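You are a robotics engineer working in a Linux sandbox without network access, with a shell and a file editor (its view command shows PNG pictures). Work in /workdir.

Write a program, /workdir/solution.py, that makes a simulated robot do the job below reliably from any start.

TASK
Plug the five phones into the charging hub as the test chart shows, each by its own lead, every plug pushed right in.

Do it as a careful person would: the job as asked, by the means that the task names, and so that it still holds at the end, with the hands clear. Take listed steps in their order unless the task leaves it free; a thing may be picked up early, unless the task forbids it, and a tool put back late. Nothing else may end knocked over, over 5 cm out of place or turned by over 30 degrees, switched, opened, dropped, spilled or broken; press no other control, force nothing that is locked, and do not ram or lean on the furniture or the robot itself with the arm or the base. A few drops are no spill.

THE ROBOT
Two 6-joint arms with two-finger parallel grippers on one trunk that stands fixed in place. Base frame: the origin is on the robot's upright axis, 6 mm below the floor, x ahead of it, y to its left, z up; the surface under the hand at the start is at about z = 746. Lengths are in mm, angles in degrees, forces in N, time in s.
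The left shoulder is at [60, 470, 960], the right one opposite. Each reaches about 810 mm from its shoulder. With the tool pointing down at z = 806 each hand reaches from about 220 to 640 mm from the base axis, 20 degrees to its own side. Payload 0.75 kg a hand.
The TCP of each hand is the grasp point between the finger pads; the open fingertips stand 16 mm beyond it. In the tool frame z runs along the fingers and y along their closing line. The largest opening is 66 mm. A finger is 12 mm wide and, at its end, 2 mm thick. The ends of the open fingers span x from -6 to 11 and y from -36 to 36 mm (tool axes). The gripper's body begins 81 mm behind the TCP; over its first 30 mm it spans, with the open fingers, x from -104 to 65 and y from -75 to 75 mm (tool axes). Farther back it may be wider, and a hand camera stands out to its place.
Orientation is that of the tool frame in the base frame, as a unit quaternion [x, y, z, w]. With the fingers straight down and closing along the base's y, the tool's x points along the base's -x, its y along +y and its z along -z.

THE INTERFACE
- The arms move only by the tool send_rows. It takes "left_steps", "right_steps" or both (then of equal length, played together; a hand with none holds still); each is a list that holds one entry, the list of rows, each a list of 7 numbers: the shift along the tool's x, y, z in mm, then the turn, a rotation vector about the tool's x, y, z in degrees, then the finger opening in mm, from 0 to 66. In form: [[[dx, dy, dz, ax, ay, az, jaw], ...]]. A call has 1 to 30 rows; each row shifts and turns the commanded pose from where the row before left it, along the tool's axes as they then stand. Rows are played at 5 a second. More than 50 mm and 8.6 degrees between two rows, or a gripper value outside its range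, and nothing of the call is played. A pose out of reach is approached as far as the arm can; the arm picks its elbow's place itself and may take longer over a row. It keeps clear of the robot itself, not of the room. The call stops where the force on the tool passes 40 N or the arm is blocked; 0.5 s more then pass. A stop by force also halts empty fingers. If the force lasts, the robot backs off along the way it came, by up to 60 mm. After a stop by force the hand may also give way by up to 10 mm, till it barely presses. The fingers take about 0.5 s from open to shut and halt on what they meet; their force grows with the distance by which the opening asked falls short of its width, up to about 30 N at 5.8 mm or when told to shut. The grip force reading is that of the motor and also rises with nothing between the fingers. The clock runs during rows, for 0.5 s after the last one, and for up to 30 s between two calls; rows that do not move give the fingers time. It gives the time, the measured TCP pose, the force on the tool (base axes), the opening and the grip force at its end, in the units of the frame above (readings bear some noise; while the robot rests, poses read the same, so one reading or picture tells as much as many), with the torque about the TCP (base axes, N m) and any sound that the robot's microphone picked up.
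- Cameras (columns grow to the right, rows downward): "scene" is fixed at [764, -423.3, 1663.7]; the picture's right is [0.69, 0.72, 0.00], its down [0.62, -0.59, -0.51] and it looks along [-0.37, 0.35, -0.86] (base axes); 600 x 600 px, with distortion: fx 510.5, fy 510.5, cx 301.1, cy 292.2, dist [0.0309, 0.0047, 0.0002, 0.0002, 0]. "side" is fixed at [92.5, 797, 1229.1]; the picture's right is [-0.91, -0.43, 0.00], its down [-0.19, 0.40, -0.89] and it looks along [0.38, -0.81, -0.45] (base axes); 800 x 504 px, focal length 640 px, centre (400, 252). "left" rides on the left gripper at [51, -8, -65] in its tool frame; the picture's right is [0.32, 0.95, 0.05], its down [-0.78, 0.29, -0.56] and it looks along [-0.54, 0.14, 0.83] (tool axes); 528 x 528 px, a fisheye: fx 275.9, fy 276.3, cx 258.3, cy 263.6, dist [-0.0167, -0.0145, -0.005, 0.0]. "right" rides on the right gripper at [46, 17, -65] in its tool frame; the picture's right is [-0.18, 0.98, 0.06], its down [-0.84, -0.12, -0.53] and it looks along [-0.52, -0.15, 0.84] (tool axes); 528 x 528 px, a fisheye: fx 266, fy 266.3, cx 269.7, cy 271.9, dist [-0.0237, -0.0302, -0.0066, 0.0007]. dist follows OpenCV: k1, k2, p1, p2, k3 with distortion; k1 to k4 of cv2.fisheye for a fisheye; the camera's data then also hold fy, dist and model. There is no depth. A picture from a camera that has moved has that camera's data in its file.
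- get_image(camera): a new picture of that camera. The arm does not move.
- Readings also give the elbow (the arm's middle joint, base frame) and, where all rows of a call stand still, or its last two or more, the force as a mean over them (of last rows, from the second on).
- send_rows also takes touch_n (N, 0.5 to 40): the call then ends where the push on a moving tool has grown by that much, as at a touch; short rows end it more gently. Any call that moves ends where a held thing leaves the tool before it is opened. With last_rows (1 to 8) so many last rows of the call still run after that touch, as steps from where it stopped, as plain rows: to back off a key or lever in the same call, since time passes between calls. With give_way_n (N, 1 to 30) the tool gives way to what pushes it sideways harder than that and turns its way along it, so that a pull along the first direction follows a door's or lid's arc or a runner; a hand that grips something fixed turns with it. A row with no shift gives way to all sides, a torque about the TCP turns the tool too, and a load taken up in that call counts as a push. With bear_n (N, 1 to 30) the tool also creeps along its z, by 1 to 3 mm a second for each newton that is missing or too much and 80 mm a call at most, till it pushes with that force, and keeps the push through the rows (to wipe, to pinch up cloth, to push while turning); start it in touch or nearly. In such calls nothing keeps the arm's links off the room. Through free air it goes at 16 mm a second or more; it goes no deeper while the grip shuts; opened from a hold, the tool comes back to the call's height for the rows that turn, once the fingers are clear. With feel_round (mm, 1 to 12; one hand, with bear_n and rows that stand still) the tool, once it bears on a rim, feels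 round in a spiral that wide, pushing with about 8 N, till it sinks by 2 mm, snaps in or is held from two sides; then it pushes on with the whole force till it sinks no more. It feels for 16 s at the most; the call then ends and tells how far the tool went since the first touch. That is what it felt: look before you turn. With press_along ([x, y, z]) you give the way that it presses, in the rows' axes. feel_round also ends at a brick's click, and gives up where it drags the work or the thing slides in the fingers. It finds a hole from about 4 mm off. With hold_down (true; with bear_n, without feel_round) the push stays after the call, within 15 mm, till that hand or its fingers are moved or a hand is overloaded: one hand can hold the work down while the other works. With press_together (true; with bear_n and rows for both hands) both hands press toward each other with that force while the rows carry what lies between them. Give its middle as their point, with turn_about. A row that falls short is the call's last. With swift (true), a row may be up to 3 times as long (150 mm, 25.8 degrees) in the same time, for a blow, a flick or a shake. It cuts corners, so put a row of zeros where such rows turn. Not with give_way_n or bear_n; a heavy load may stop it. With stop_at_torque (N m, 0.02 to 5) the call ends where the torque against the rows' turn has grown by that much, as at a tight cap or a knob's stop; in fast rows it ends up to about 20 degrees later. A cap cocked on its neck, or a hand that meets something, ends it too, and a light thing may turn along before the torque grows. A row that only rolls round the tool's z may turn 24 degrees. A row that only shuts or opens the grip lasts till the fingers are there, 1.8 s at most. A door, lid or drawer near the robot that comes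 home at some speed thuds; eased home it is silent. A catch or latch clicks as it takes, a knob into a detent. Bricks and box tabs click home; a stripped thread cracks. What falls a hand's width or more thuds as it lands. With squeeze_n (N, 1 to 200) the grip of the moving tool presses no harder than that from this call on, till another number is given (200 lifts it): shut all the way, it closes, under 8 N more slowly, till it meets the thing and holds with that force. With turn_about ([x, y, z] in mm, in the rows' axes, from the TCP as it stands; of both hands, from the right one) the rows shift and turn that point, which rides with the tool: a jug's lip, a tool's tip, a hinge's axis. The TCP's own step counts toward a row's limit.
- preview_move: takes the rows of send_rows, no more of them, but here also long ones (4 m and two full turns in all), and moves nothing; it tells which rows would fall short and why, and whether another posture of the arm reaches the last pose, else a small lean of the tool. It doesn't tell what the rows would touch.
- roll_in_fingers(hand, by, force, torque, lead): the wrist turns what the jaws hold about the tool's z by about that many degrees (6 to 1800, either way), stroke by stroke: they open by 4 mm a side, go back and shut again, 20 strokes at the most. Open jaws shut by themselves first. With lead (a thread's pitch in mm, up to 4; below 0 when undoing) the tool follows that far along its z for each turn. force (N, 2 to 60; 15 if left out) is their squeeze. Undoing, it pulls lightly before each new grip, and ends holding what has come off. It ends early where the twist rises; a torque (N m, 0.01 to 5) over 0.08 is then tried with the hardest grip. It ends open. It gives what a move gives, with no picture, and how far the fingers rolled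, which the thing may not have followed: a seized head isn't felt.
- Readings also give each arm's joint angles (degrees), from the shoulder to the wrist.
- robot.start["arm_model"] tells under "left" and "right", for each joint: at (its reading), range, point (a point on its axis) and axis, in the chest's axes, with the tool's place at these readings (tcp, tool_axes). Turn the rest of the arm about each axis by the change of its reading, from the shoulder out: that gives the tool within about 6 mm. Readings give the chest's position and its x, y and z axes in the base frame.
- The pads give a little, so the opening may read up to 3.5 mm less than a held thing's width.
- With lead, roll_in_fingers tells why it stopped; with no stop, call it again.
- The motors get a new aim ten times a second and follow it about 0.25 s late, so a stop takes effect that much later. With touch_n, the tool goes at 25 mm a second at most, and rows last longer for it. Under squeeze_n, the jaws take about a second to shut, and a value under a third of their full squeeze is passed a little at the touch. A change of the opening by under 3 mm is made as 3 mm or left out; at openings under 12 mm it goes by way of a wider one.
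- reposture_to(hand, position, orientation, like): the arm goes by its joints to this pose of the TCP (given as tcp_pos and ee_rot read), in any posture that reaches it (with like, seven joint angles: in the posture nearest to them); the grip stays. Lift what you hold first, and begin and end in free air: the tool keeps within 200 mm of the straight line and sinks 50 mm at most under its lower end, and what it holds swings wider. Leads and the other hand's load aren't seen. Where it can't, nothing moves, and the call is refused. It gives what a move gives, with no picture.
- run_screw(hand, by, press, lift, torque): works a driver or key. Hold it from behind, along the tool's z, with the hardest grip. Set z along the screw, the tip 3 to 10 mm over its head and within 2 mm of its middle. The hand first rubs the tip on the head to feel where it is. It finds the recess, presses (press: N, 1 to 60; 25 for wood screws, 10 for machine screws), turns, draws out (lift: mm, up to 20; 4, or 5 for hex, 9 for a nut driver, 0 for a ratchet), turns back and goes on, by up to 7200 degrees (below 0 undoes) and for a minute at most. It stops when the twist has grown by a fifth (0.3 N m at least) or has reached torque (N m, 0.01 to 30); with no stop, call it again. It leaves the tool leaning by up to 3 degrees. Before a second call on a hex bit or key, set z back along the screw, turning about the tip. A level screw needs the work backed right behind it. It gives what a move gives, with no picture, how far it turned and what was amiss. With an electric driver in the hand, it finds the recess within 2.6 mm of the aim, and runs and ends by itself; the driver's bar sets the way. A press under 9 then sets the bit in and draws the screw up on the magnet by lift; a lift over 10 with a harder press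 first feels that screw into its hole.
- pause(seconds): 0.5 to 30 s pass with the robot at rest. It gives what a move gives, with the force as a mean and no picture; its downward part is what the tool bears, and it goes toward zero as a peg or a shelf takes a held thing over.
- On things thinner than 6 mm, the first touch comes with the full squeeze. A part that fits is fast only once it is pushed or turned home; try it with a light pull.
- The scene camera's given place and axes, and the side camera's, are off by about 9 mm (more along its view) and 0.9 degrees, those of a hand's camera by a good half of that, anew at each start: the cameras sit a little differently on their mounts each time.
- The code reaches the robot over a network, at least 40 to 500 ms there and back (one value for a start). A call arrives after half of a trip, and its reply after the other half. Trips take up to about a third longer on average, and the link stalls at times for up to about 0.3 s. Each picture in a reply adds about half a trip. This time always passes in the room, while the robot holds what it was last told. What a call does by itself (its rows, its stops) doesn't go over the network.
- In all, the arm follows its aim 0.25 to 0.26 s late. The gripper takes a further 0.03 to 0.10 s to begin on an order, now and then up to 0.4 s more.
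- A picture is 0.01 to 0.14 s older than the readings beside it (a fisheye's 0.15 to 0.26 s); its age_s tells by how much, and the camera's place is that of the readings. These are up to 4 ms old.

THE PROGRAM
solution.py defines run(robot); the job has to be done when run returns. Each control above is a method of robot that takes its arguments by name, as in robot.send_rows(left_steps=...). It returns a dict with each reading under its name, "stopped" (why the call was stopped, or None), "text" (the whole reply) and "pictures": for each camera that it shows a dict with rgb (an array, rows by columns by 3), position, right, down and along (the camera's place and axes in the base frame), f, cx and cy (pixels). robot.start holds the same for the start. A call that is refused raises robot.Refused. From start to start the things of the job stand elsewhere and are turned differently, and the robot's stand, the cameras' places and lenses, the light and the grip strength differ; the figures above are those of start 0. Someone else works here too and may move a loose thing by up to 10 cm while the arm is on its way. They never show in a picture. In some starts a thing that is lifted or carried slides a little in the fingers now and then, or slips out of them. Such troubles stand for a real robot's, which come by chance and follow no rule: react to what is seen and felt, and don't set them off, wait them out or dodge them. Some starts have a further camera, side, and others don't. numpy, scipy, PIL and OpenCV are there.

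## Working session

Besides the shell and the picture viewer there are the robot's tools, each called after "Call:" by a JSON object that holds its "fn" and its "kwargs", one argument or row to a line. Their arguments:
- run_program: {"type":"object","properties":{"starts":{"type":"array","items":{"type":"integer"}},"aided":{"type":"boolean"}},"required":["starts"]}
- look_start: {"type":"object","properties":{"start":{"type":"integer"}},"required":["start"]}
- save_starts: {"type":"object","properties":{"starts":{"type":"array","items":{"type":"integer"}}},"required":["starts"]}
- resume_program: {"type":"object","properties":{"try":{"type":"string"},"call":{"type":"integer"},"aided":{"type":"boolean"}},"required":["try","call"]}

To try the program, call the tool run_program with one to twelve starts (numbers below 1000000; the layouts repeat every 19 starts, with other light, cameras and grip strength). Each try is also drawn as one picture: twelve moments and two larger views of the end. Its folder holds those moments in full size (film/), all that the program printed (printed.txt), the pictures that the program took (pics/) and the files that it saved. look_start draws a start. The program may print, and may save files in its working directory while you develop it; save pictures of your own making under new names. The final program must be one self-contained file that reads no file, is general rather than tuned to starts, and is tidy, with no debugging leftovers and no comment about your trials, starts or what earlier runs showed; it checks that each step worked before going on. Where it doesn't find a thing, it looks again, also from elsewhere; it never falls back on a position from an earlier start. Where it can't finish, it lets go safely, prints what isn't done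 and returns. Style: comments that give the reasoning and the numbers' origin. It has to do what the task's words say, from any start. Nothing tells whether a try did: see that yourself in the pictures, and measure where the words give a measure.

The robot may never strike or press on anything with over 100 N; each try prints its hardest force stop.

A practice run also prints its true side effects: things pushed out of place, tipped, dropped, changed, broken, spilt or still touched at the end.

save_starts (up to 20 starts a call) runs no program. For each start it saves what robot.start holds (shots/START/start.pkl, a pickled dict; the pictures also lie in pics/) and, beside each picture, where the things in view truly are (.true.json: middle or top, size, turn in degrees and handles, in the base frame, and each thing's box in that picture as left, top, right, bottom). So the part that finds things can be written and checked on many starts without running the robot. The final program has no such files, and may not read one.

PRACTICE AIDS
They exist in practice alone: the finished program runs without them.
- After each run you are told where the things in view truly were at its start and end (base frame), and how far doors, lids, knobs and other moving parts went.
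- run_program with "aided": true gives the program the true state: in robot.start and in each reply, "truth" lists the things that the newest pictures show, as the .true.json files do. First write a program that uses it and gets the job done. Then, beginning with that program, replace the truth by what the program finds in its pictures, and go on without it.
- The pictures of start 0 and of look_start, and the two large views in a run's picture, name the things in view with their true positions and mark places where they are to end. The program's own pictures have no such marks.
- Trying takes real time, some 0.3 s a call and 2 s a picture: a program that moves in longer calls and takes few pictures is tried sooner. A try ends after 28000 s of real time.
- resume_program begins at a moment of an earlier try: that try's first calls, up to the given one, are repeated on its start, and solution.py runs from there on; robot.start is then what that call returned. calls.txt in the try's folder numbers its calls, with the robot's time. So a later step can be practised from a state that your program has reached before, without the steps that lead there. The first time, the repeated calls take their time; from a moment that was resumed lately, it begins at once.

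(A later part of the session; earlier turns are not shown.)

```bash
cd /workdir && ls -la . src dev tools runs && cat build.sh && cat src/00_head.py src/10_arm.py
```

```text
.:
total 100
drwxr-xr-x 11 agent agent  4096 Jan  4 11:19 .
drwxr-xr-x 22 root  root   4096 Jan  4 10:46 ..
drwxr-xr-x  2 agent agent  4096 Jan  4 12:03 __pycache__
-rwxr-xr-x  1 agent agent   259 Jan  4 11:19 build.sh
drwxr-xr-x  2 agent agent  4096 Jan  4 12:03 dev
drwxr-xr-x  2 agent agent  4096 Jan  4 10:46 pics
drwxr-xr-x 23 agent agent  4096 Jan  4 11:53 runs
drwxr-xr-x 22 agent agent  4096 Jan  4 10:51 shots
-rw-r--r--  1 agent agent 50670 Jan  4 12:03 solution.py
drwxr-xr-x  2 agent agent  4096 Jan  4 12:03 src
drwxr-xr-x  3 agent agent  4096 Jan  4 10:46 start0
drwxr-xr-x  2 agent agent  4096 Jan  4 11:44 tools
drwxr-xr-x  2 agent agent  4096 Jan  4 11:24 v

dev:
total 124
drwxr-xr-x  2 agent agent 4096 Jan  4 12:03 .
drwxr-xr-x 11 agent agent 4096 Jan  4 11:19 ..
-rw-r--r--  1 agent agent  891 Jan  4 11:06 an1.py
-rw-r--r--  1 agent agent  574 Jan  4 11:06 an2.py
-rw-r--r--  1 agent agent 2630 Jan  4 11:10 an3.py
-rw-r--r--  1 agent agent 2237 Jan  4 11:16 an4.py
-rw-r--r--  1 agent agent 4517 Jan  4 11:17 an5.py
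-rw-r--r--  1 agent agent 2825 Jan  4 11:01 base.py
-rw-r--r--  1 agent agent 1339 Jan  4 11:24 exp_g1.py
-rw-r--r--  1 agent agent 1493 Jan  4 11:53 exp_g2.py
-rw-r--r--  1 agent agent  977 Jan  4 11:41 exp_g3.py
-rw-r--r--  1 agent agent 1081 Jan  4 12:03 exp_map.py
-rw-r--r--  1 agent agent 2255 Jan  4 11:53 exp_push.py
-rw-r--r--  1 agent agent 1884 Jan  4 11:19 exp_survey.py
-rw-r--r--  1 agent agent 2257 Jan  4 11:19 harness.py
-rw-r--r--  1 agent agent  594 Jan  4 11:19 mock.py
-rw-r--r--  1 agent agent  623 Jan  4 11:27 pics.py
-rw-r--r--  1 agent agent 2121 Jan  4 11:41 replay.py
-rw-r--r--  1 agent agent 5325 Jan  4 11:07 sfm.py
-rw-r--r--  1 agent agent  431 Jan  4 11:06 show.py
-rw-r--r--  1 agent agent  574 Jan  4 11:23 t1.py
-rw-r--r--  1 agent agent 1423 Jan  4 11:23 t2.py
-rw-r--r--  1 agent agent  833 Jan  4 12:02 t3.py
-rw-r--r--  1 agent agent  477 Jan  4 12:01 t4.py
-rw-r--r--  1 agent agent  673 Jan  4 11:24 t5.py
-rw-r--r--  1 agent agent  824 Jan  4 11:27 t6.py
-rw-r--r--  1 agent agent  608 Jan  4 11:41 t7.py
-rw-r--r--  1 agent agent  528 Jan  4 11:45 t8.py
-rw-r--r--  1 agent agent 1682 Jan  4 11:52 t9.py

runs:
total 92
drwxr-xr-x 23 agent agent 4096 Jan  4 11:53 .
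drwxr-xr-x 11 agent agent 4096 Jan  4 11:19 ..
drwxr-xr-x  4 agent agent 4096 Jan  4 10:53 002_start0
drwxr-xr-x  4 agent agent 4096 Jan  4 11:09 003_start2
drwxr-xr-x  4 agent agent 4096 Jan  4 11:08 003_start3
drwxr-xr-x  4 agent agent 4096 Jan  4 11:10 003_start5
drwxr-xr-x  4 agent agent 4096 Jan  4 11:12 004_start0
drwxr-xr-x  4 agent agent 4096 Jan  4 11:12 004_start3
drwxr-xr-x  4 agent agent 4096 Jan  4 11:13 005_start0
drwxr-xr-x  4 agent agent 4096 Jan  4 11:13 005_start3
drwxr-xr-x  4 agent agent 4096 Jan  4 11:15 006_start0
drwxr-xr-x  4 agent agent 4096 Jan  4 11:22 007_start1
drwxr-xr-x  4 agent agent 4096 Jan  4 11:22 007_start7
drwxr-xr-x  4 agent agent 4096 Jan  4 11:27 008_start7
drwxr-xr-x  4 agent agent 4096 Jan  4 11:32 009_start7
drwxr-xr-x  4 agent agent 4096 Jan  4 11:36 010_start7
drwxr-xr-x  4 agent agent 4096 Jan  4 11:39 011_start7
drwxr-xr-x  4 agent agent 4096 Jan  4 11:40 012_start7
drwxr-xr-x  4 agent agent 4096 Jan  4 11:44 013_start7
drwxr-xr-x  4 agent agent 4096 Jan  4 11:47 014_start7
drwxr-xr-x  4 agent agent 4096 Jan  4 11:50 015_start7
drwxr-xr-x  4 agent agent 4096 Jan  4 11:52 016_start7
drwxr-xr-x  4 agent agent 4096 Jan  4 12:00 017_start7

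src:
total 64
drwxr-xr-x  2 agent agent  4096 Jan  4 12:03 .
drwxr-xr-x 11 agent agent  4096 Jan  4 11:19 ..
-rw-r--r--  1 agent agent  2510 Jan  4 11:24 00_head.py
-rw-r--r--  1 agent agent 13996 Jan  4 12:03 10_arm.py
-rw-r--r--  1 agent agent 15104 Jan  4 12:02 20_view.py
-rw-r--r--  1 agent agent  8717 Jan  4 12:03 30_ports.py
-rw-r--r--  1 agent agent  7005 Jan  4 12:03 60_looking.py

tools:
total 24
drwxr-xr-x  2 agent agent 4096 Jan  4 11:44 .
drwxr-xr-x 11 agent agent 4096 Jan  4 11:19 ..
-rw-r--r--  1 agent agent  615 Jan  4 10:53 cams.py
-rw-r--r--  1 agent agent  892 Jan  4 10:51 mont.py
-rw-r--r--  1 agent agent  762 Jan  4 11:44 plot.py
-rw-r--r--  1 agent agent  666 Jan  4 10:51 tr.py
#!/bin/bash
# usage: build.sh [extra files...]  -> development build;  build.sh final -> final program
cd /workdir
if [ "$1" = final ]; then cat src/*.py > solution.py; else cat src/*.py "$@" dev/harness.py > solution.py; fi
python3 -m py_compile solution.py
"""Plug five phones into the charging hub as the test chart shows."""
import itertools

import cv2
import numpy as np
from scipy import ndimage, special
from scipy.optimize import least_squares, linear_sum_assignment
from scipy.spatial.transform import Rotation

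cv2.setNumThreads(1)


class Trouble(Exception):
    """A step did not work; the message says which."""


# ---------------------------------------------------------------- geometry

UP = np.array([0.0, 0.0, 1.0])


def turn(vector):
    """Rotation matrix of a rotation vector (radians)."""
    return cv2.Rodrigues(np.asarray(vector, float))[0]


def turn_vector(matrix):
    return Rotation.from_matrix(matrix).as_rotvec()


def heading(yaw):
    """Level frame whose x points `yaw` radians left of the base's x."""
    return turn(UP * yaw)


def tool_axes(yaw, lean, roll=0.0):
    """Fingers down, closing across the heading, then leaned so that they point ahead along it (radians)."""
    return heading(yaw) @ turn([roll, 0, 0]) @ turn([0, -lean, 0]) @ np.diag([-1.0, 1.0, -1.0])


def wrap(angle):
    return (angle + np.pi) % (2 * np.pi) - np.pi


def unit(vector):
    return vector / np.linalg.norm(vector, axis=-1, keepdims=True)


def cross(a, b):
    """np.cross without its overhead, which would dominate the kinematics."""
    return a[..., [1, 2, 0]] * b[..., [2, 0, 1]] - a[..., [2, 0, 1]] * b[..., [1, 2, 0]]


def blur(image, sigma):
    return cv2.GaussianBlur(image, (0, 0), sigma)


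def masked_blur(image, mask, sigma):
    """Local mean over the masked pixels alone."""
    weight = blur(mask, sigma) + 1e-4
    if image.ndim == 3:
        return blur(image * mask[..., None], sigma) / weight[..., None]
    return blur(image * mask, sigma) / weight


def peak(score):
    """Sub-pixel (row, column) of a map's maximum, its value and its weakest curvature; None on the border."""
    i, j = np.unravel_index(score.argmax(), score.shape)
    if not (0 < i < score.shape[0] - 1 and 0 < j < score.shape[1] - 1):
        return None
    s = score[i - 1:i + 2, j - 1:j + 2].tolist()
    gi, gj = (s[2][1] - s[0][1]) / 2, (s[1][2] - s[1][0]) / 2
    a, c = 2 * s[1][1] - s[2][1] - s[0][1], 2 * s[1][1] - s[1][2] - s[1][0]
    b = (s[2][0] + s[0][2] - s[2][2] - s[0][0]) / 4
    det = a * c - b * b
    if det <= 1e-12:
        return np.array([i, j], float), s[1][1], 0.0
    shift = np.clip([(c * gi - b * gj) / det, (a * gj - b * gi) / det], -1, 1)
    return shift + [i, j], s[1][1], (a + c) / 2 - np.hypot((a - c) / 2, b)


# ---------------------------------------------------------------- the arms

JOINTS = [0, 1, 3, 4, 5, 6]     # the third of the seven readings is a joint that this arm lacks
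JAW_OPEN = 66.0
# Corners of a finger in the tool frame, y counted from its pad; traced from the hand cameras' pictures.
FINGER = np.array([[x, y, 16.0] for x in (8.3, -2.3) for y in (0, 2)]
                  + [[x, y, -52.0] for x in (30, -25) for y in (6, 26)] + [[-25, y, -85.0] for y in (6, 45)])

# What calibration finds for an arm, and how far each part is expected to be off (radians, mm, pixels).
ZEROS, MOUNT_SHIFT, MOUNT_TURN, FLEX, BASE_SHIFT, BASE_TILT, LENS = (
    slice(0, 6), slice(6, 9), slice(9, 12), slice(12, 18), slice(18, 21), slice(21, 23), slice(23, 26))
ERROR_SPREAD = np.r_[[0.02] * 3, [0.05] * 3, [5.0] * 3, [0.008] * 3, [0.001] * 3, [0.005] * 3,
                     [1.5] * 3, [0.005] * 2, 0.003, 1.0, 1.0]


class Chain:
    """One arm's kinematics: as the motors read it, and as it truly stands once calibrated."""

    def __init__(self, start, side):
        model = start["arm_model"][side]
        chest, axes = np.array(start["chest position"]), np.array(start["chest axes"])
        self.at = np.radians(model["at"])[JOINTS]
        self.range = np.radians(model["range"])[JOINTS]
        self.points = np.array(model["point"])[JOINTS] @ axes + chest
        self.axes = unit(np.array(model["axis"])[JOINTS] @ axes)
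        self.tcp = np.array(model["tcp"]) @ axes + chest
        self.tool = Rotation.from_matrix((np.array(model["tool_axes"]) @ axes).T).as_matrix()
        eye, eye_axes = picture_pose(start["pictures"][side])
        self.given_mount = self.tool.T @ (eye - self.tcp), self.tool.T @ eye_axes
        self.errors = np.zeros(len(ERROR_SPREAD))

    def links(self, q):
        """TCP, tool axes, and each joint's axis and a point on it."""
        R, shift = np.eye(3), np.zeros(3)
        axes, points = np.empty((6, 3)), np.empty((6, 3))
        for j in range(6):
            axes[j], points[j] = R @ self.axes[j], R @ self.points[j] + shift
            R = R @ turn(self.axes[j] * (q[j] - self.at[j]))
            shift = points[j] - R @ self.points[j]
        return R @ self.tcp + shift, R @ self.tool, axes, points

    def jacobian(self, q, point=None):
        tcp, _, axes, points = self.links(q)
        return np.vstack([cross(axes, (tcp if point is None else point) - points).T, axes.T])

    def weight(self, q):
        """Torque of gravity on each joint (N m), with rough masses: only its pattern matters, its size is fitted."""
        tcp, _, axes, points = self.links(q)
        torque = np.zeros(6)
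        for kg, place, last in ((0.8, 0.3 * points[1] + 0.7 * points[2], 2), (0.75, points[3], 3),
                                (0.9, 0.58 * points[4] + 0.42 * tcp, 5)):
            torque[:last] -= kg * 9.81e-3 * cross(axes, place - points)[:last, 2]
        return torque

    def solve(self, p, R, q):
        """Motor angles near q at which the pose is read; None where there are none."""
        q = np.array(q, float)
        for _ in range(30):
            tcp, tool, axes, points = self.links(q)
            J = np.vstack([cross(axes, tcp - points).T, axes.T * 200])
            miss = np.r_[p - tcp, cv2.Rodrigues(R @ tool.T)[0].ravel() * 200]
            if miss @ miss < 1e-4:
                return q
            step = np.linalg.solve(J.T @ J + np.eye(6), J.T @ miss)
            q += step * min(1.0, 0.4 / np.abs(step).max())
            q[2] = max(q[2], 0.22)      # the elbow is straight at 11 degrees; never go through that
        return None

    def true_pose(self, q):
        e = self.errors
        tcp, tool, _, points = self.links(q + e[ZEROS] + e[FLEX] * self.weight(q))
        tilt = turn([*e[BASE_TILT], 0])
        return points[1] + tilt @ (tcp - points[1]) + e[BASE_SHIFT], tilt @ tool

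    def true_solve(self, p, R, q):
        """Motor angles at which the tool truly has this pose; None where there are none."""
        e = self.errors
        tilt, shoulder = turn([*e[BASE_TILT], 0]), self.points[1]
        bent = self.solve(shoulder + tilt.T @ (p - e[BASE_SHIFT] - shoulder), tilt.T @ R, q + e[ZEROS])
        return None if bent is None else bent - e[ZEROS] - e[FLEX] * self.weight(bent - e[ZEROS])

    def mount(self):
        """The camera's true place and axes in the tool frame."""
        return (self.given_mount[0] + self.errors[MOUNT_SHIFT],
                turn(self.errors[MOUNT_TURN]) @ self.given_mount[1])

    def postures(self, p, R):
        """The motor angles, wrist bent one way and the other, at which the tool truly has this pose."""
        upper, fore = self.points[2] - self.points[1], self.points[4] - self.points[2]
        wrist = p - R[:, 2] * np.linalg.norm(self.tcp - self.points[4]) - self.points[1]
        a, b, d = np.linalg.norm([upper, fore, wrist], axis=1)
        if not 100 < d < a + b:
            return []
        upper, fore, line = (np.arctan2(np.hypot(v[0], v[1]), v[2]) for v in (upper, fore, wrist))
        shoulder = line - np.arccos((a * a + d * d - b * b) / (2 * a * d)) - upper
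        elbow = line + np.arccos((b * b + d * d - a * a) / (2 * b * d)) - fore - shoulder
        q = np.array([np.arctan2(wrist[1], wrist[0]) * self.axes[0, 2], self.at[1] + shoulder, self.at[2] + elbow, 0, 0, 0])
        _, tool, axes, _ = self.links(q)
        M, senses = tool.T @ R, np.sign((axes[3:] * tool.T[[2, 1, 2]]).sum(1))
        found = []
        for way in (1, -1):
            q[3:] = senses * [np.arctan2(way * M[1, 2], way * M[0, 2]), way * np.arccos(np.clip(M[2, 2], -1, 1)),
                              np.arctan2(way * M[2, 1], -way * M[2, 0])]
            found.append(self.true_solve(p, R, q - self.errors[ZEROS]))
        return [q for q in found if q is not None and self.margin(q) > 1.5]

    def margin(self, q):
        return np.degrees(min((q - self.range[:, 0]).min(), (self.range[:, 1] - q).min()))

    def room(self, p, R):
        """Degrees left to the nearest joint stop, straight elbow or straight wrist; below 0 if out of reach."""
        # The elbow counts half: it turns twice as far as the shoulder for the same reach.
        return max((min(self.margin(q), (np.degrees(q[2]) - 24) / 2, abs(np.degrees(q[4])) - 4)
                    for q in self.postures(p, R)), default=-90.0)


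class Arm:
    """Moves one hand to true poses.

    Each joint is a spring with dry friction: it rests `sag` from its order and starts to move only once the
    order is a further `band` away. Both are learned from the moves themselves and added to every order.
    """

    def __init__(self, robot, side):
        self.robot, self.side = robot, side
        self.sign = 1.0 if side == "left" else -1.0
        self.chain = Chain(robot.start, side)
        self.lens = Lens(robot.start["pictures"][side])
        self.take_reading(robot.start)
        self.order = self.q.copy()
        self.jaw = JAW_OPEN
        self.way = np.zeros(6)          # the side of its friction band on which each joint's order lies
        self.trim = np.zeros(6)         # what the fitted lag missed at the present posture
        self.lags = [[] for _ in range(6)]
        self.lag_fit = self.first_lag_fit()

    @staticmethod
    def first_lag_fit():
        """Per joint: offset, sag per N m, band, band per N m; sizes typical of this kind of arm."""
        return np.radians([[0, 0, 0.3, 0], [0, -0.09, 0.25, 0.05], [0, -0.1, 0.3, 0.07],
                           [0, -0.3, 0.15, 0], [0, -0.3, 0.2, 0], [0, 0, 0.25, 0]])

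    def take_reading(self, reply):
        """The joint angles come in tenths of a degree (1 mm at the hand); the TCP reading sharpens them."""
        self.reply = reply
        q = np.radians(reply[self.side + "_joint angles"])[JOINTS]
        tcp, tool, _, _ = self.chain.links(q)
        read = Rotation.from_quat(reply[self.side + "_ee_rot"]).as_matrix()
        weight = np.array([20.0] * 3 + [1000.0] * 3)
        miss = np.r_[reply[self.side + "_tcp_pos"] - tcp, turn_vector(read @ tool.T)] * weight
        J = self.chain.jacobian(q) * weight[:, None]
        self.q = q + np.linalg.solve(J.T @ J + np.eye(6) * 1e6, J.T @ miss)
        self.p, self.R = self.chain.true_pose(self.q)
        self.width = reply[self.side + "_width"]
        self.force = np.array(reply.get(self.side + "_mean force", reply[self.side + "_wrist_force"]))

    def lag(self, q, way):
        """How far the order must lie from q to bring each joint there, moving in the sense `way`."""
        load = self.chain.weight(q)
        return (self.lag_fit * np.c_[np.ones(6), load, way, way * np.abs(load)]).sum(1)

    def learn_lag(self, moved):
        load = self.chain.weight(self.q)
        prior = np.diag([0.05, 4.0, 0.5, 25.0])
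        for j in np.flatnonzero(moved):
            self.lags[j].append([1, load[j], self.way[j], self.way[j] * abs(load[j]), self.order[j] - self.q[j]])
            rows = np.array(self.lags[j][-120:])
            A, b = rows[:, :4], rows[:, 4]
            self.lag_fit[j] = np.linalg.solve(A.T @ A + prior, A.T @ b + prior @ self.first_lag_fit()[j])

    def rows(self, orders):
        """Rows that take the ordered pose through these joint orders, split where one would be too long."""
        rows = []
        for order in orders:
            p0, R0 = self.chain.links(self.order)[:2]
            p1, R1 = self.chain.links(order)[:2]
            twist = turn_vector(R0.T @ R1)
            parts = int(max(np.linalg.norm(p1 - p0) / 49, np.degrees(np.linalg.norm(twist)) / 8.4)) + 1
            for k in range(parts):
                shift = (R0 @ turn(twist * k / parts)).T @ (p1 - p0) / parts
                rows.append([float(v) for v in (*shift, *np.degrees(twist / parts), self.jaw)])
            self.order = np.array(order)
        return rows

    def play(self, orders, **options):
        rows = self.rows(orders)
        for k in range(0, len(rows), 30):
            self.take_reading(self.robot.send_rows(**{self.side + "_steps": [rows[k:k + 30]]}, **options))
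            if self.reply["stopped"] or "out of reach" in self.reply["text"]:
                why = self.reply["stopped"] or "out of reach"
                self.regain()
                raise Trouble(f"the {self.side} arm was stopped ({why})")

    def regain(self):
        """After a stop the robot's order is unknown; reposture_to sets it to a known pose."""
        order = self.q + self.lag(self.q, np.zeros(6))
        p, R = self.chain.links(order)[:2]
        like = np.insert(np.degrees(order), 2, 0.0)
        try:
            self.take_reading(self.robot.reposture_to(hand=self.side, position=p.tolist(), like=like.tolist(),
                                                      orientation=Rotation.from_matrix(R).as_quat().tolist()))
        except self.robot.Refused:
            pass
        self.order, self.way = order, np.zeros(6)

    def path(self, points, R, step=30.0):
        """Joint angles that lead the TCP in straight lines through the points and leave the tool with axes R.

        On the way the wrist's joints just turn evenly. Holding the tool's axes to a course instead would whip
        the forearm round whenever the wrist comes near to straight.
        """
        def effort(q):
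            return abs(q[3] - self.q[3]) + 4 * max(0.0, abs(q[3]) - 1.7)

        goal = min(self.chain.postures(np.asarray(points[-1], float), R), key=effort, default=None)
        if goal is None:
            raise Trouble(f"the {self.side} arm does not reach {np.round(points[-1])}")
        corners = np.array([self.p, *points], float)
        lengths = np.linalg.norm(np.diff(corners, axis=0), axis=1) + 1e-6
        turning = lengths.copy()
        if len(lengths) > 2:            # rise and descend with hardly any turning
            turning[[0, -1]] *= 0.15
        shares = np.r_[0, np.cumsum(turning)] / turning.sum()
        low, high = self.chain.range[:3, 0] + [0.04, 0.04, 0.35], self.chain.range[:3, 1] - 0.04
        path = []
        for k, length in enumerate(lengths):
            swing = np.degrees(np.abs(goal - self.q).max()) * (shares[k + 1] - shares[k])
            for part in np.linspace(0, 1, int(max(length / step, swing / 7)) + 2)[1:]:
                q = self.q + (goal - self.q) * (shares[k] + part * (shares[k + 1] - shares[k]))
                for _ in range(3):
                    J = self.chain.jacobian(q)[:3, :3]
                    miss = corners[k] + part * (corners[k + 1] - corners[k]) - self.chain.true_pose(q)[0]
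                    q[:3] = np.clip(q[:3] + np.linalg.solve(J.T @ J + 100 * np.eye(3), J.T @ miss), low, high)
                path.append(q)
        return path[:-1] + [goal]

    def move(self, p, R, step=30.0):
        self.follow(self.path([p], R, step))

    def follow(self, path):
        """Go through joint angles in free air."""
        if len(path) > 2:               # ease into the end, so that no joint coasts past it
            path[-1:] = [path[-2] + (path[-1] - path[-2]) * share for share in (0.6, 0.9, 1.0)]
        orders, before, run = [], self.q, np.zeros(6)
        for q in path:
            change = q - before
            run = np.where(change * run < 0, 0, run) + change
            self.way = np.clip(self.way + change / np.radians(0.1), -1, 1)
            self.trim *= np.exp(-np.abs(change).max() / np.radians(15))
            orders.append(q + self.lag(q, self.way) + self.trim)
            before = q
        self.play(orders + orders[-1:])
        moved = (np.abs(run) > np.radians(0.5)) & (np.abs(path[-1] - self.q) < np.radians(2.0))
        self.learn_lag(moved)
        missed = self.order - self.q - self.lag(self.q, self.way)
        self.trim += 0.6 * moved * (missed - self.trim)

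    def grip(self, jaw, rows=3, **options):
        self.jaw = float(jaw)
        self.play([self.order] * rows, **options)

    def look(self):
        return View(self, self.robot.get_image(camera=self.side)["pictures"][self.side])
```

```bash
cd /workdir && cat src/20_view.py src/30_ports.py
```

```text
# ---------------------------------------------------------------- pictures and self-calibration

def picture_pose(picture):
    axes = np.array([picture["right"], picture["down"], picture["along"]], float).T
    return np.array(picture["position"], float), Rotation.from_matrix(axes).as_matrix()


class Lens:
    """A hand camera's fisheye."""

    FIELD = 1.02        # radians off the axis that the round picture still covers

    def __init__(self, picture):
        self.given = np.array([picture["f"], picture.get("fy", picture["f"]), picture["cx"], picture["cy"]], float)
        self.k = np.array(picture["dist"], float)
        self.size = picture["rgb"].shape[1::-1]
        self.angles = np.linspace(0, 1.3, 1300)
        self.radii = self.bend(self.angles)
        self.wood = None
        self.correct(np.zeros(3))
        columns, rows = np.meshgrid(np.arange(self.size[0]), np.arange(self.size[1]))
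        self.pixels = np.stack([columns, rows], -1).astype(np.float32)
        inside = (np.linalg.norm(self.pixels - self.c, axis=-1) < 0.505 * self.size[0])
        self.inside = inside & (self.rays(self.pixels)[..., 2] > np.cos(self.FIELD))

    def correct(self, errors):
        self.f, self.c = self.given[:2] * (1 + errors[0]), self.given[2:] + errors[1:]

    def bend(self, angle):
        a2, k = angle * angle, self.k
        return angle * (1 + a2 * (k[0] + a2 * (k[1] + a2 * (k[2] + a2 * k[3]))))

    def project(self, points):
        across = np.hypot(points[..., 0], points[..., 1]) + 1e-9
        angle = np.arctan2(across, points[..., 2])
        radius = np.where(angle < 1.3, self.bend(angle), 3.0)       # far off the picture where the model ends
        return points[..., :2] * (radius / across)[..., None] * self.f + self.c

    def rays(self, pixels):
        flat = (pixels - self.c) / self.f
        radius = np.hypot(flat[..., 0], flat[..., 1]) + 1e-12
        angle = np.interp(radius, self.radii, self.angles)
        return np.concatenate([flat * (np.sin(angle) / radius)[..., None], np.cos(angle)[..., None]], -1)


def chroma(rgb):
    """Colour without brightness: logs of red over green and blue over green."""
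    logs = np.log(rgb + 12.0)
    return np.stack([logs[..., 0] - logs[..., 1], logs[..., 2] - logs[..., 1]], -1)


class View:
    """A picture from a hand, with the joint angles at which it was taken."""

    def __init__(self, arm, picture):
        self.chain, self.lens, self.side = arm.chain, arm.lens, arm.side
        self.rgb, self.width = np.asarray(picture["rgb"]), arm.width
        # The picture's pose has more digits than the joint readings.
        eye, axes = picture_pose(picture)
        tool = axes @ self.chain.given_mount[1].T
        q = self.chain.solve(eye - tool @ self.chain.given_mount[0], tool, arm.q)
        self.q = arm.q if q is None else q
        self.slack = np.zeros(6)        # what calibration leaves over at this posture, per joint
        self.place()

    def place(self):
        self.tcp, self.tool = self.chain.true_pose(self.q + self.slack)
        shift, axes = self.chain.mount()
        self.eye, self.axes = self.tcp + self.tool @ shift, self.tool @ axes

    def project(self, points):
        return self.lens.project((points - self.eye) @ self.axes)

    def rays(self, pixels):
        return self.lens.rays(pixels) @ self.axes.T

    def on_level(self, pixels, z):
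        rays = self.rays(pixels)
        return self.eye + rays * ((z - self.eye[2]) / np.minimum(rays[..., 2:], -0.02))

    def sample(self, image, points):
        return cv2.remap(image, self.project(points).astype(np.float32), None, cv2.INTER_LINEAR)

    def unblocked(self, margin=4):
        """Mask of the pixels that show the room and not the hand's own fingers."""
        mask = self.lens.inside.astype(np.uint8)
        eye, axes = self.chain.mount()
        shares = np.linspace(0, 1, 12)[:, None, None]
        for sense in (1, -1):
            corners = ((FINGER + [0, self.width / 2, 0]) * [1, sense, 1] - eye) @ axes
            flat = corners[:, :2] / np.maximum(corners[:, 2:], 1.0)
            hull = cv2.convexHull(flat.astype(np.float32))[:, 0]
            hull = unit(np.c_[hull, np.ones(len(hull))])
            outline = (hull + shares * (np.roll(hull, -1, 0) - hull)).transpose(1, 0, 2).reshape(-1, 3)
            cv2.fillPoly(mask, [self.lens.project(outline).round().astype(np.int32)], 0)
        return cv2.erode(mask, np.ones((2 * margin + 1,) * 2))

    def shows(self, point, margin=4):
        return bool(self.sample(self.unblocked(margin), point[None, None])[0, 0])

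    def bare_wood(self):
        """Mask of the pixels that have the bench's colour."""
        rgb = blur(self.rgb.astype(np.float32), 1.5)
        tint, level = self.lens.wood
        off = (chroma(rgb) - tint) / [0.16, 0.12 + 0.25 * abs(tint[1])]
        mask = ((off ** 2).sum(-1) < 1) & (rgb[..., 1] > 0.4 * level) & self.lens.inside
        mask = cv2.morphologyEx(mask.astype(np.uint8), cv2.MORPH_CLOSE, np.ones((2, 2)))
        return cv2.erode(mask, np.ones((7, 7)))


class Bench:
    """Calibrates both arms and cameras on the grain of the bench top.

    A speck seen from two places must come out at one spot of one level plane. Thousands of such matches fix
    the joints' zeros, the cameras' mounts and the bench's height, which takes the readings' errors from
    several degrees down to about a pixel.
    """

    SLACK = np.radians([0.03, 0.03, 0.04, 0.05, 0.05, 0.06])        # scatter of single postures about the fit

    def __init__(self, arms):
        self.chains = [arm.chain for arm in arms]
        self.z = self.first_z = 742.0       # the task's figure, good to about a centimetre; fitted below
        self.views, self.matches, self.marks = [], {}, []

    def learn_wood(self, views):
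        """The bench's colour for one camera: the median of what lies on the strip below the hands."""
        found = []
        for view in views:
            spots = view.on_level(view.lens.pixels[::4, ::4], self.z)
            rgb = view.rgb[::4, ::4].astype(np.float32)
            near = np.linalg.norm(spots - view.eye, axis=-1) < 1.4 * (view.eye[2] - self.z)
            found.append(rgb[near & (spots[..., 0] > 260) & view.lens.inside[::4, ::4] & (rgb[..., 0] > 60)])
        found = np.concatenate(found)
        views[0].lens.wood = np.median(chroma(found), 0), np.median(found[:, 1])

    def add(self, view):
        view.wood = view.bare_wood()
        self.views.append(view)

    def footprint(self, view):
        """Which cells of a 12 mm grid over the bench this view shows as bare wood, and not too obliquely."""
        x, y = np.meshgrid(np.arange(200, 800, 12.0), np.arange(-620, 620, 12.0))
        spots = np.stack([x, y, np.full_like(x, self.z)], -1)
        steep = np.linalg.norm(spots - view.eye, axis=-1) < 2.2 * (view.eye[2] - self.z)
        return ((view.sample(view.wood, spots) > 0) & steep).ravel().astype(np.float32)

    def match(self, a, b, coarse):
        """Lay view b over view a by way of the bench plane and find what shift is left at the specks."""
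        if a.eye[2] < b.eye[2]:
            a, b = b, a                 # work at the resolution of the farther view
        shrink, half, reach = (2, 12, 20) if coarse else (1, 11, 4)
        knots = a.lens.pixels[::4, ::4] + 1.5
        spots = a.on_level(knots, self.z)
        steep = np.ones(knots.shape[:2], bool)
        for view in (a, b):
            steep &= np.linalg.norm(spots - view.eye, axis=-1) < 2.6 * (view.eye[2] - self.z)
        warp = cv2.resize(b.project(spots).astype(np.float32), a.lens.size)
        steep = cv2.resize(steep.astype(np.uint8), a.lens.size)
        closer = (a.eye[2] - self.z) / (b.eye[2] - self.z)
        greys = [np.log(view.rgb[..., :2].sum(-1, dtype=np.float32) + 10) for view in (a, b)]
        greys[1] = cv2.remap(blur(greys[1], 0.4 * closer), warp, None, cv2.INTER_CUBIC)
        masks = [a.wood * steep, cv2.remap(b.wood, warp, None, cv2.INTER_NEAREST) * steep]
        grain = []
        for k in (0, 1):
            grey, masks[k] = (cv2.resize(image.astype(np.float32), None, fx=1 / shrink, fy=1 / shrink,
                                         interpolation=cv2.INTER_AREA) for image in (greys[k], masks[k]))
            grain.append((masked_blur(grey, masks[k], 0.9) - masked_blur(grey, masks[k], 3.5)) * masks[k])
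        usable = (cv2.blur(masks[0] * masks[1], (2 * half + 1,) * 2) > 0.85).astype(np.uint8)
        specks = cv2.goodFeaturesToTrack(grain[0], 50, 0.005, 12 if coarse else 16, mask=usable, blockSize=9)
        if specks is None:
            return
        edge = half + reach
        first, second = (np.pad(image, edge) for image in grain)
        pairs = []
        for x, y in specks[:, 0].astype(int):
            patch = first[y + reach:y + reach + 2 * half + 1, x + reach:x + reach + 2 * half + 1]
            best = peak(cv2.matchTemplate(second[y:y + 2 * edge + 1, x:x + 2 * edge + 1], patch, cv2.TM_CCOEFF_NORMED))
            if best and best[1] > 0.55 and best[2] > 0.03:
                pairs.append([x, y, x + best[0][1] - reach, y + best[0][0] - reach])
        if len(pairs) < 8:
            return
        pairs = (np.array(pairs) + 0.5) * shrink - 0.5
        here, there = a.on_level(pairs[:, :2], self.z), a.on_level(pairs[:, 2:], self.z)
        _, agree = cv2.findHomography(here[:, :2], there[:, :2], cv2.RANSAC, 0.8 * shrink)
        if agree is not None and agree.sum() >= max(8, 0.4 * len(pairs)):
            agree = agree.ravel() > 0
            self.matches.pop((b, a), None)
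            self.matches[a, b] = pairs[agree, :2], b.project(there[agree])

    def link(self, views, partners, coarse=False):
        """Match each of the views with those it overlaps most; the other hand's count double, to tie the arms."""
        cover = np.array([self.footprint(view) for view in self.views])
        done = set()
        for view in views:
            shared = cover @ cover[self.views.index(view)]
            for k, other in enumerate(self.views):
                heights = sorted((view.eye[2] - self.z, other.eye[2] - self.z))
                fresh = other is not view and (other, view) not in done and shared[k] > 12
                shared[k] *= fresh * (heights[0] / heights[1]) ** 2 * (1 if other.side == view.side else 2)
            for k in np.argsort(-shared)[:partners]:
                if shared[k] > 0:
                    done.add((view, self.views[k]))
                    self.match(view, self.views[k], coarse)

    def spot_slopes(self, view, pixels):
        """Where pixels meet the bench, and how that moves with the camera's place, turn and lens."""
        spots = view.on_level(np.stack([pixels, pixels + [0.01, 0], pixels + [0, 0.01]]), self.z)
        arm = spots[0] - view.eye
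        slide = np.zeros((len(pixels), 2, 3))
        slide[:, 0, 0] = slide[:, 1, 1] = 1
        slide[:, :, 2] = -arm[:, :2] / arm[:, 2:]
        per_pixel = (spots[1:, :, :2] - spots[0, :, :2]).transpose(1, 2, 0) / 0.01
        zoom = -per_pixel @ (pixels - view.lens.c)[..., None]
        return spots[0, :, :2], np.concatenate([slide, cross(arm[:, None], slide), zoom, -per_pixel], 2)

    def camera_slopes(self, view):
        """How a view's place, turn and lens move with its arm's errors."""
        slopes = np.zeros((9, len(ERROR_SPREAD)))
        slopes[:6, ZEROS] = view.chain.jacobian(view.q + view.chain.errors[ZEROS], view.eye)
        slopes[:6, FLEX] = slopes[:6, ZEROS] * view.chain.weight(view.q)
        slopes[:3, MOUNT_SHIFT] = slopes[3:6, MOUNT_TURN] = view.tool
        slopes[:3, BASE_SHIFT] = slopes[6:, LENS] = np.eye(3)
        slopes[:3, BASE_TILT] = cross(np.eye(3)[:2], view.eye - view.chain.points[1]).T
        slopes[3:5, BASE_TILT] = np.eye(2)
        return slopes

    def adjust(self, tolerances):
        """Gauss-Newton on all matches; each tolerance (pixels) is one round's scale for discounting bad ones."""
        size, count = len(ERROR_SPREAD), len(self.views)
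        shared = 2 * size + 1
        slot = {view: np.arange(9 * k, 9 * k + 9) for k, view in enumerate(self.views)}
        for tolerance in tolerances:
            H, g, misses = np.zeros((9 * count, 9 * count)), np.zeros(9 * count), []
            for (a, b), (in_a, in_b) in self.matches.items():
                (here, Ja), (there, Jb) = self.spot_slopes(a, in_a), self.spot_slopes(b, in_b)
                miss = here - there
                Ja[:, :, 2] -= miss / (a.eye[2] - self.z)       # a miss is an angle: shrinking the scene is no gain
                pixel = np.linalg.norm(Ja[:, :, 7:], axis=(1, 2)) / np.sqrt(2)
                misses.append(np.linalg.norm(miss, axis=1) / pixel)
                weight = 1 / (1 + (misses[-1] / tolerance) ** 2) / (max(tolerance, 0.35) * pixel) ** 2
                J = np.concatenate([Ja, -Jb], 2)
                weighted, index = (J * weight[:, None, None]).reshape(-1, 18), np.r_[slot[a], slot[b]]
                H[np.ix_(index, index)] += weighted.T @ J.reshape(-1, 18)
                g[index] += weighted.T @ miss.ravel()
            G = np.zeros((9 * count, shared + 6 * count))
            for k, view in enumerate(self.views):
                first, slopes = self.chains.index(view.chain) * size, self.camera_slopes(view)
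                G[slot[view], first:first + size] = slopes
                G[slot[view], shared + 6 * k:shared + 6 * k + 6] = slopes[:, ZEROS]
                G[9 * k + 2, shared - 1] = -1
            slack = np.concatenate([view.slack for view in self.views])
            x = np.r_[self.chains[0].errors, self.chains[1].errors, self.z - self.first_z, slack]
            prior = 1 / np.r_[ERROR_SPREAD ** 2, ERROR_SPREAD ** 2, 15.0 ** 2, np.tile(self.SLACK, count) ** 2 + slack ** 2 / 9]
            H, g = G.T @ H @ G + np.diag(prior), G.T @ g + prior * x
            for chain, misfit in self.marks:
                index = self.chains.index(chain) * size + np.arange(size)
                miss, J = misfit()
                H[np.ix_(index, index)] += J.T @ J
                g[index] += J.T @ miss
            x -= np.linalg.solve(H, g)
            self.chains[0].errors, self.chains[1].errors = x[:size], x[size:2 * size]
            self.z = self.first_z + x[shared - 1]
            for view, own in zip(self.views, x[shared:].reshape(-1, 6)):
                view.slack = own
                view.lens.correct(view.chain.errors[LENS])
                view.place()
        return np.median(np.concatenate(misses)) if misses else np.inf

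    def calibrate(self):
        """From errors of some degrees: neighbouring views first, as they differ least, then all, then finely."""
        for chain in self.chains:
            own = [view for view in self.views if view.chain is chain]
            for a, b in zip(own, own[1:]):
                self.match(a, b, coarse=True)
        self.adjust([30, 10, 3, 1])
        self.link(self.views, 3, coarse=True)
        self.adjust([30, 10, 3, 1, 0.6])
        self.matches = {}
        self.link(self.views, 4)
        return self.adjust([2, 0.6, 0.3, 0.3])


# ---------------------------------------------------------------- ports

# Outer size of a port's metal rim and the rim's thickness, as measured in rectified pictures.
PORT_SIZE = {"wide": np.array([15.9, 8.3]), "slim": np.array([11.3, 5.4])}
RIM = 1.1


def plane_grid(centre, across, up, half_width, half_height, step):
    """Points of a picture-like grid on a plane: columns run along `across`, rows against `up`."""
    columns, rows = (np.arange(-round(half / step), round(half / step) + 1) * step for half in (half_width, half_height))
    return centre + columns[None, :, None] * across - rows[:, None, None] * up


def soft_box(size, half, step, sigma):
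    """A blurred rectangle on the same kind of grid."""
    x, y = (np.arange(-round(h / step), round(h / step) + 1) * step for h in half)
    x, y = (special.ndtr((t + s / 2) / w) - special.ndtr((t - s / 2) / w) for t, s, w in zip((x, y), size, sigma))
    return np.outer(y, x).astype(np.float32)


class Port:
    """A socket in an upright face; a plug goes in along `axes[:, 0]`."""

    def __init__(self, name, kind, centre, yaw):
        self.name, self.kind, self.centre, self.yaw = name, kind, centre, yaw
        self.sightings = []

    @property
    def axes(self):
        return heading(self.yaw)

    def sight(self, view, reach):
        """Pixel of the port's middle in a view and the share of the picture there that rim and hole explain."""
        step, size = 0.2, PORT_SIZE[self.kind]
        line = (self.centre - view.eye) @ self.axes
        distance = np.linalg.norm(line)
        if line[0] < 0.35 * distance:
            return None, 0.0
        # About a pixel of blur, stretched where the face is seen at a slant.
        sigma = 0.85 * distance / view.lens.f[0] * np.hypot(line[0], line[1:]) / line[0]
        half = size / 2 + [2.5, 1.2]
        hole = soft_box(size - 2 * RIM, half, step, sigma)
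        rim = soft_box(size, half, step, sigma) - hole
        patterns = np.linalg.qr(np.c_[np.ones(hole.size), hole.ravel(), rim.ravel()])[0].T[1:]
        points = plane_grid(self.centre, -self.axes[:, 1], UP, *(half + reach), step)
        patch = np.sqrt(view.sample(view.rgb.astype(np.float32), points))

        def slide(image, pattern):
            return cv2.matchTemplate(image, pattern.reshape(hole.shape).astype(np.float32), cv2.TM_CCORR)

        explained, total, ones = 0.0, 0.02 * hole.size, np.ones_like(hole)
        for channel in cv2.split(patch - patch.mean((0, 1))):
            explained += sum(slide(channel, pattern) ** 2 for pattern in patterns)
            total += slide(channel ** 2, ones) - slide(channel, ones) ** 2 / hole.size
        bright_rim = slide(patch[..., 2].copy(), rim / rim.sum() - hole / hole.sum()) > 0
        best = peak(explained / total * bright_rim)
        if best is None:
            return None, 0.0
        row, column = best[0] + (np.array(hole.shape) - points.shape[:2]) / 2
        return view.project(self.centre - step * (column * self.axes[:, 1] + row * UP)), best[1]

    def triangulate(self, views, reach):
        """Cross the sight lines; False unless two or more agree and differ enough in direction."""
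        near = [view for view in views if np.linalg.norm(view.eye - self.centre) < 230 and view.shows(self.centre, 14)]
        seen = [(view, pixel) for view in near for pixel, share in [self.sight(view, reach)] if share > 0.45]
        while len(seen) >= 2:
            fit = least_squares(lambda x: np.concatenate([view.project(x) - pixel for view, pixel in seen]),
                                self.centre, loss="soft_l1", f_scale=0.5)
            misses = np.linalg.norm(fit.fun.reshape(-1, 2), axis=1)
            if misses.max() < 0.9:
                lines = unit(np.array([fit.x - view.eye for view, _ in seen]))
                if (lines @ lines.T).min() > np.cos(np.radians(12)):
                    return False
                self.centre, self.sightings = fit.x, [view for view, _ in seen]
                return True
            del seen[misses.argmax()]
        return False


def mosaic(views, points):
    """The views blended on a level grid; the nearest and steepest count most. Also gives their weight."""
    total, weights = np.zeros(points.shape, np.float32), np.zeros(points.shape[:2], np.float32)
    for view in views:
        pixels, line = view.project(points).astype(np.float32), view.eye - points
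        weight = cv2.remap(view.unblocked(), pixels, None, cv2.INTER_NEAREST) * (200 * line[..., 2] / (line ** 2).sum(-1)) ** 4
        total += cv2.remap(view.rgb, pixels, None, cv2.INTER_LINEAR) * weight[..., None]
        weights += weight
    return total / (weights[..., None] + 1e-9), weights


def row_of_five(score, least, pitches, axis):
    """Indices of five peaks of a map that follow each other at equal steps, roughly along one of its axes."""
    spots = np.argwhere((score == cv2.dilate(score, np.ones((11, 11)))) & (score > least))
    spots = spots[np.argsort(-score[tuple(spots.T)])[:40]]
    best = None
    for first, last in itertools.permutations(spots, 2):
        along = last - first
        if along[axis] > 2 * abs(along[1 - axis]) and pitches[0] < np.hypot(*along) / 4 < pitches[1]:
            gaps = np.linalg.norm(np.linspace(first, last, 5)[:, None] - spots, axis=-1)
            chosen = spots[gaps.argmin(1)]
            if gaps.min(1).max() < 3.2 and score[tuple(chosen.T)].min() > least:
                best, least = chosen, score[tuple(chosen.T)].min()
    return best


class Station:
    """The hub with the rack of phones and the chart behind it.

    Its frame stands on the bench under the middle port, x into the hub. The sizes here were measured in the
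    pictures; they only say where to look and what to keep clear of, as each port is then triangulated.
    """

    HUB_TOP, HUB_PORT_HEIGHT, DIGIT_SETBACK = 39.0, 25.0, 14.5
    PHONE_PITCH, PHONE_SETBACK, PHONE_PORT_HEIGHT = 82.0, 64.0, 68.0

    def __init__(self, views, bench_z):
        digits = self.find_digits(views, bench_z + self.HUB_TOP)
        along = digits[0] - digits[-1]
        self.yaw = np.arctan2(-along[0], along[1])
        self.origin = digits.mean(0) - self.axes @ [self.DIGIT_SETBACK, 0, self.HUB_TOP]
        pitch = np.linalg.norm(along) / 4
        self.hub = [Port(f"hub port {k + 1}", "wide", self.at(0, (2 - k) * pitch, self.HUB_PORT_HEIGHT), self.yaw)
                    for k in range(5)]
        self.phones = [Port(f"phone {k + 1}", "slim", self.at(self.PHONE_SETBACK, (2 - k) * self.PHONE_PITCH,
                                                              self.PHONE_PORT_HEIGHT), self.yaw) for k in range(5)]

    @property
    def axes(self):
        return heading(self.yaw)

    def at(self, x, y, z):
        return self.origin + self.axes @ [x, y, z]

    def local(self, points):
        return (points - self.origin) @ self.axes

    @staticmethod
    def find_digits(views, z):
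        """The five numbers on the hub, from the left: white spots on black, in a row at equal steps."""
        step = 2.0
        points = plane_grid(np.array([480.0, 0, z]), np.array([0, -1.0, 0]), np.array([1.0, 0, 0]), 520, 220, step)
        rgb, weight = mosaic(views, points)
        ground = cv2.morphologyEx(rgb.max(-1), cv2.MORPH_OPEN, np.ones((9, 9)))
        ground = cv2.dilate(ground, np.ones((9, 9)))
        white = rgb.min(-1)
        score = (blur(white, 2.0) - blur(white, 6.0)) * (ground < 0.6 * np.median(rgb[weight > 0].max(-1)))
        row = row_of_five(score, 5.0, (46 / step, 66 / step), axis=1)
        if row is None:
            raise Trouble("the hub was not found")
        return points[row[:, 0], row[:, 1]]

    def settle(self):
        """Take the frame from the triangulated ports, and move the ports not seen yet into line with them."""
        for row in (self.hub, self.phones):
            known = [k for k in range(5) if row[k].sightings]
            if len(known) >= 2:
                step, first = np.polyfit(known, [row[k].centre for k in known], 1)
                for k, port in enumerate(row):
                    port.yaw = np.arctan2(step[0], -step[1])
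                    if k not in known:
                        port.centre = first + k * step
        self.yaw = self.hub[2].yaw
        self.origin[:2] = self.hub[2].centre[:2]

    def clearance(self, points):
        """Least distance of the points from hub, rack and chart, with boxes for them."""
        x, y, z = self.local(points).T
        y = np.abs(y)
        hub = np.max([-x, x - 58, y - 145, z - 42], 0)
        rack = np.max([55 - x, x - 225, y - 222, z - 80], 0)
        chart = np.max([200 + 0.2 * z - x, y - 330, z - 330], 0)
        return np.min([hub, rack, chart])
```

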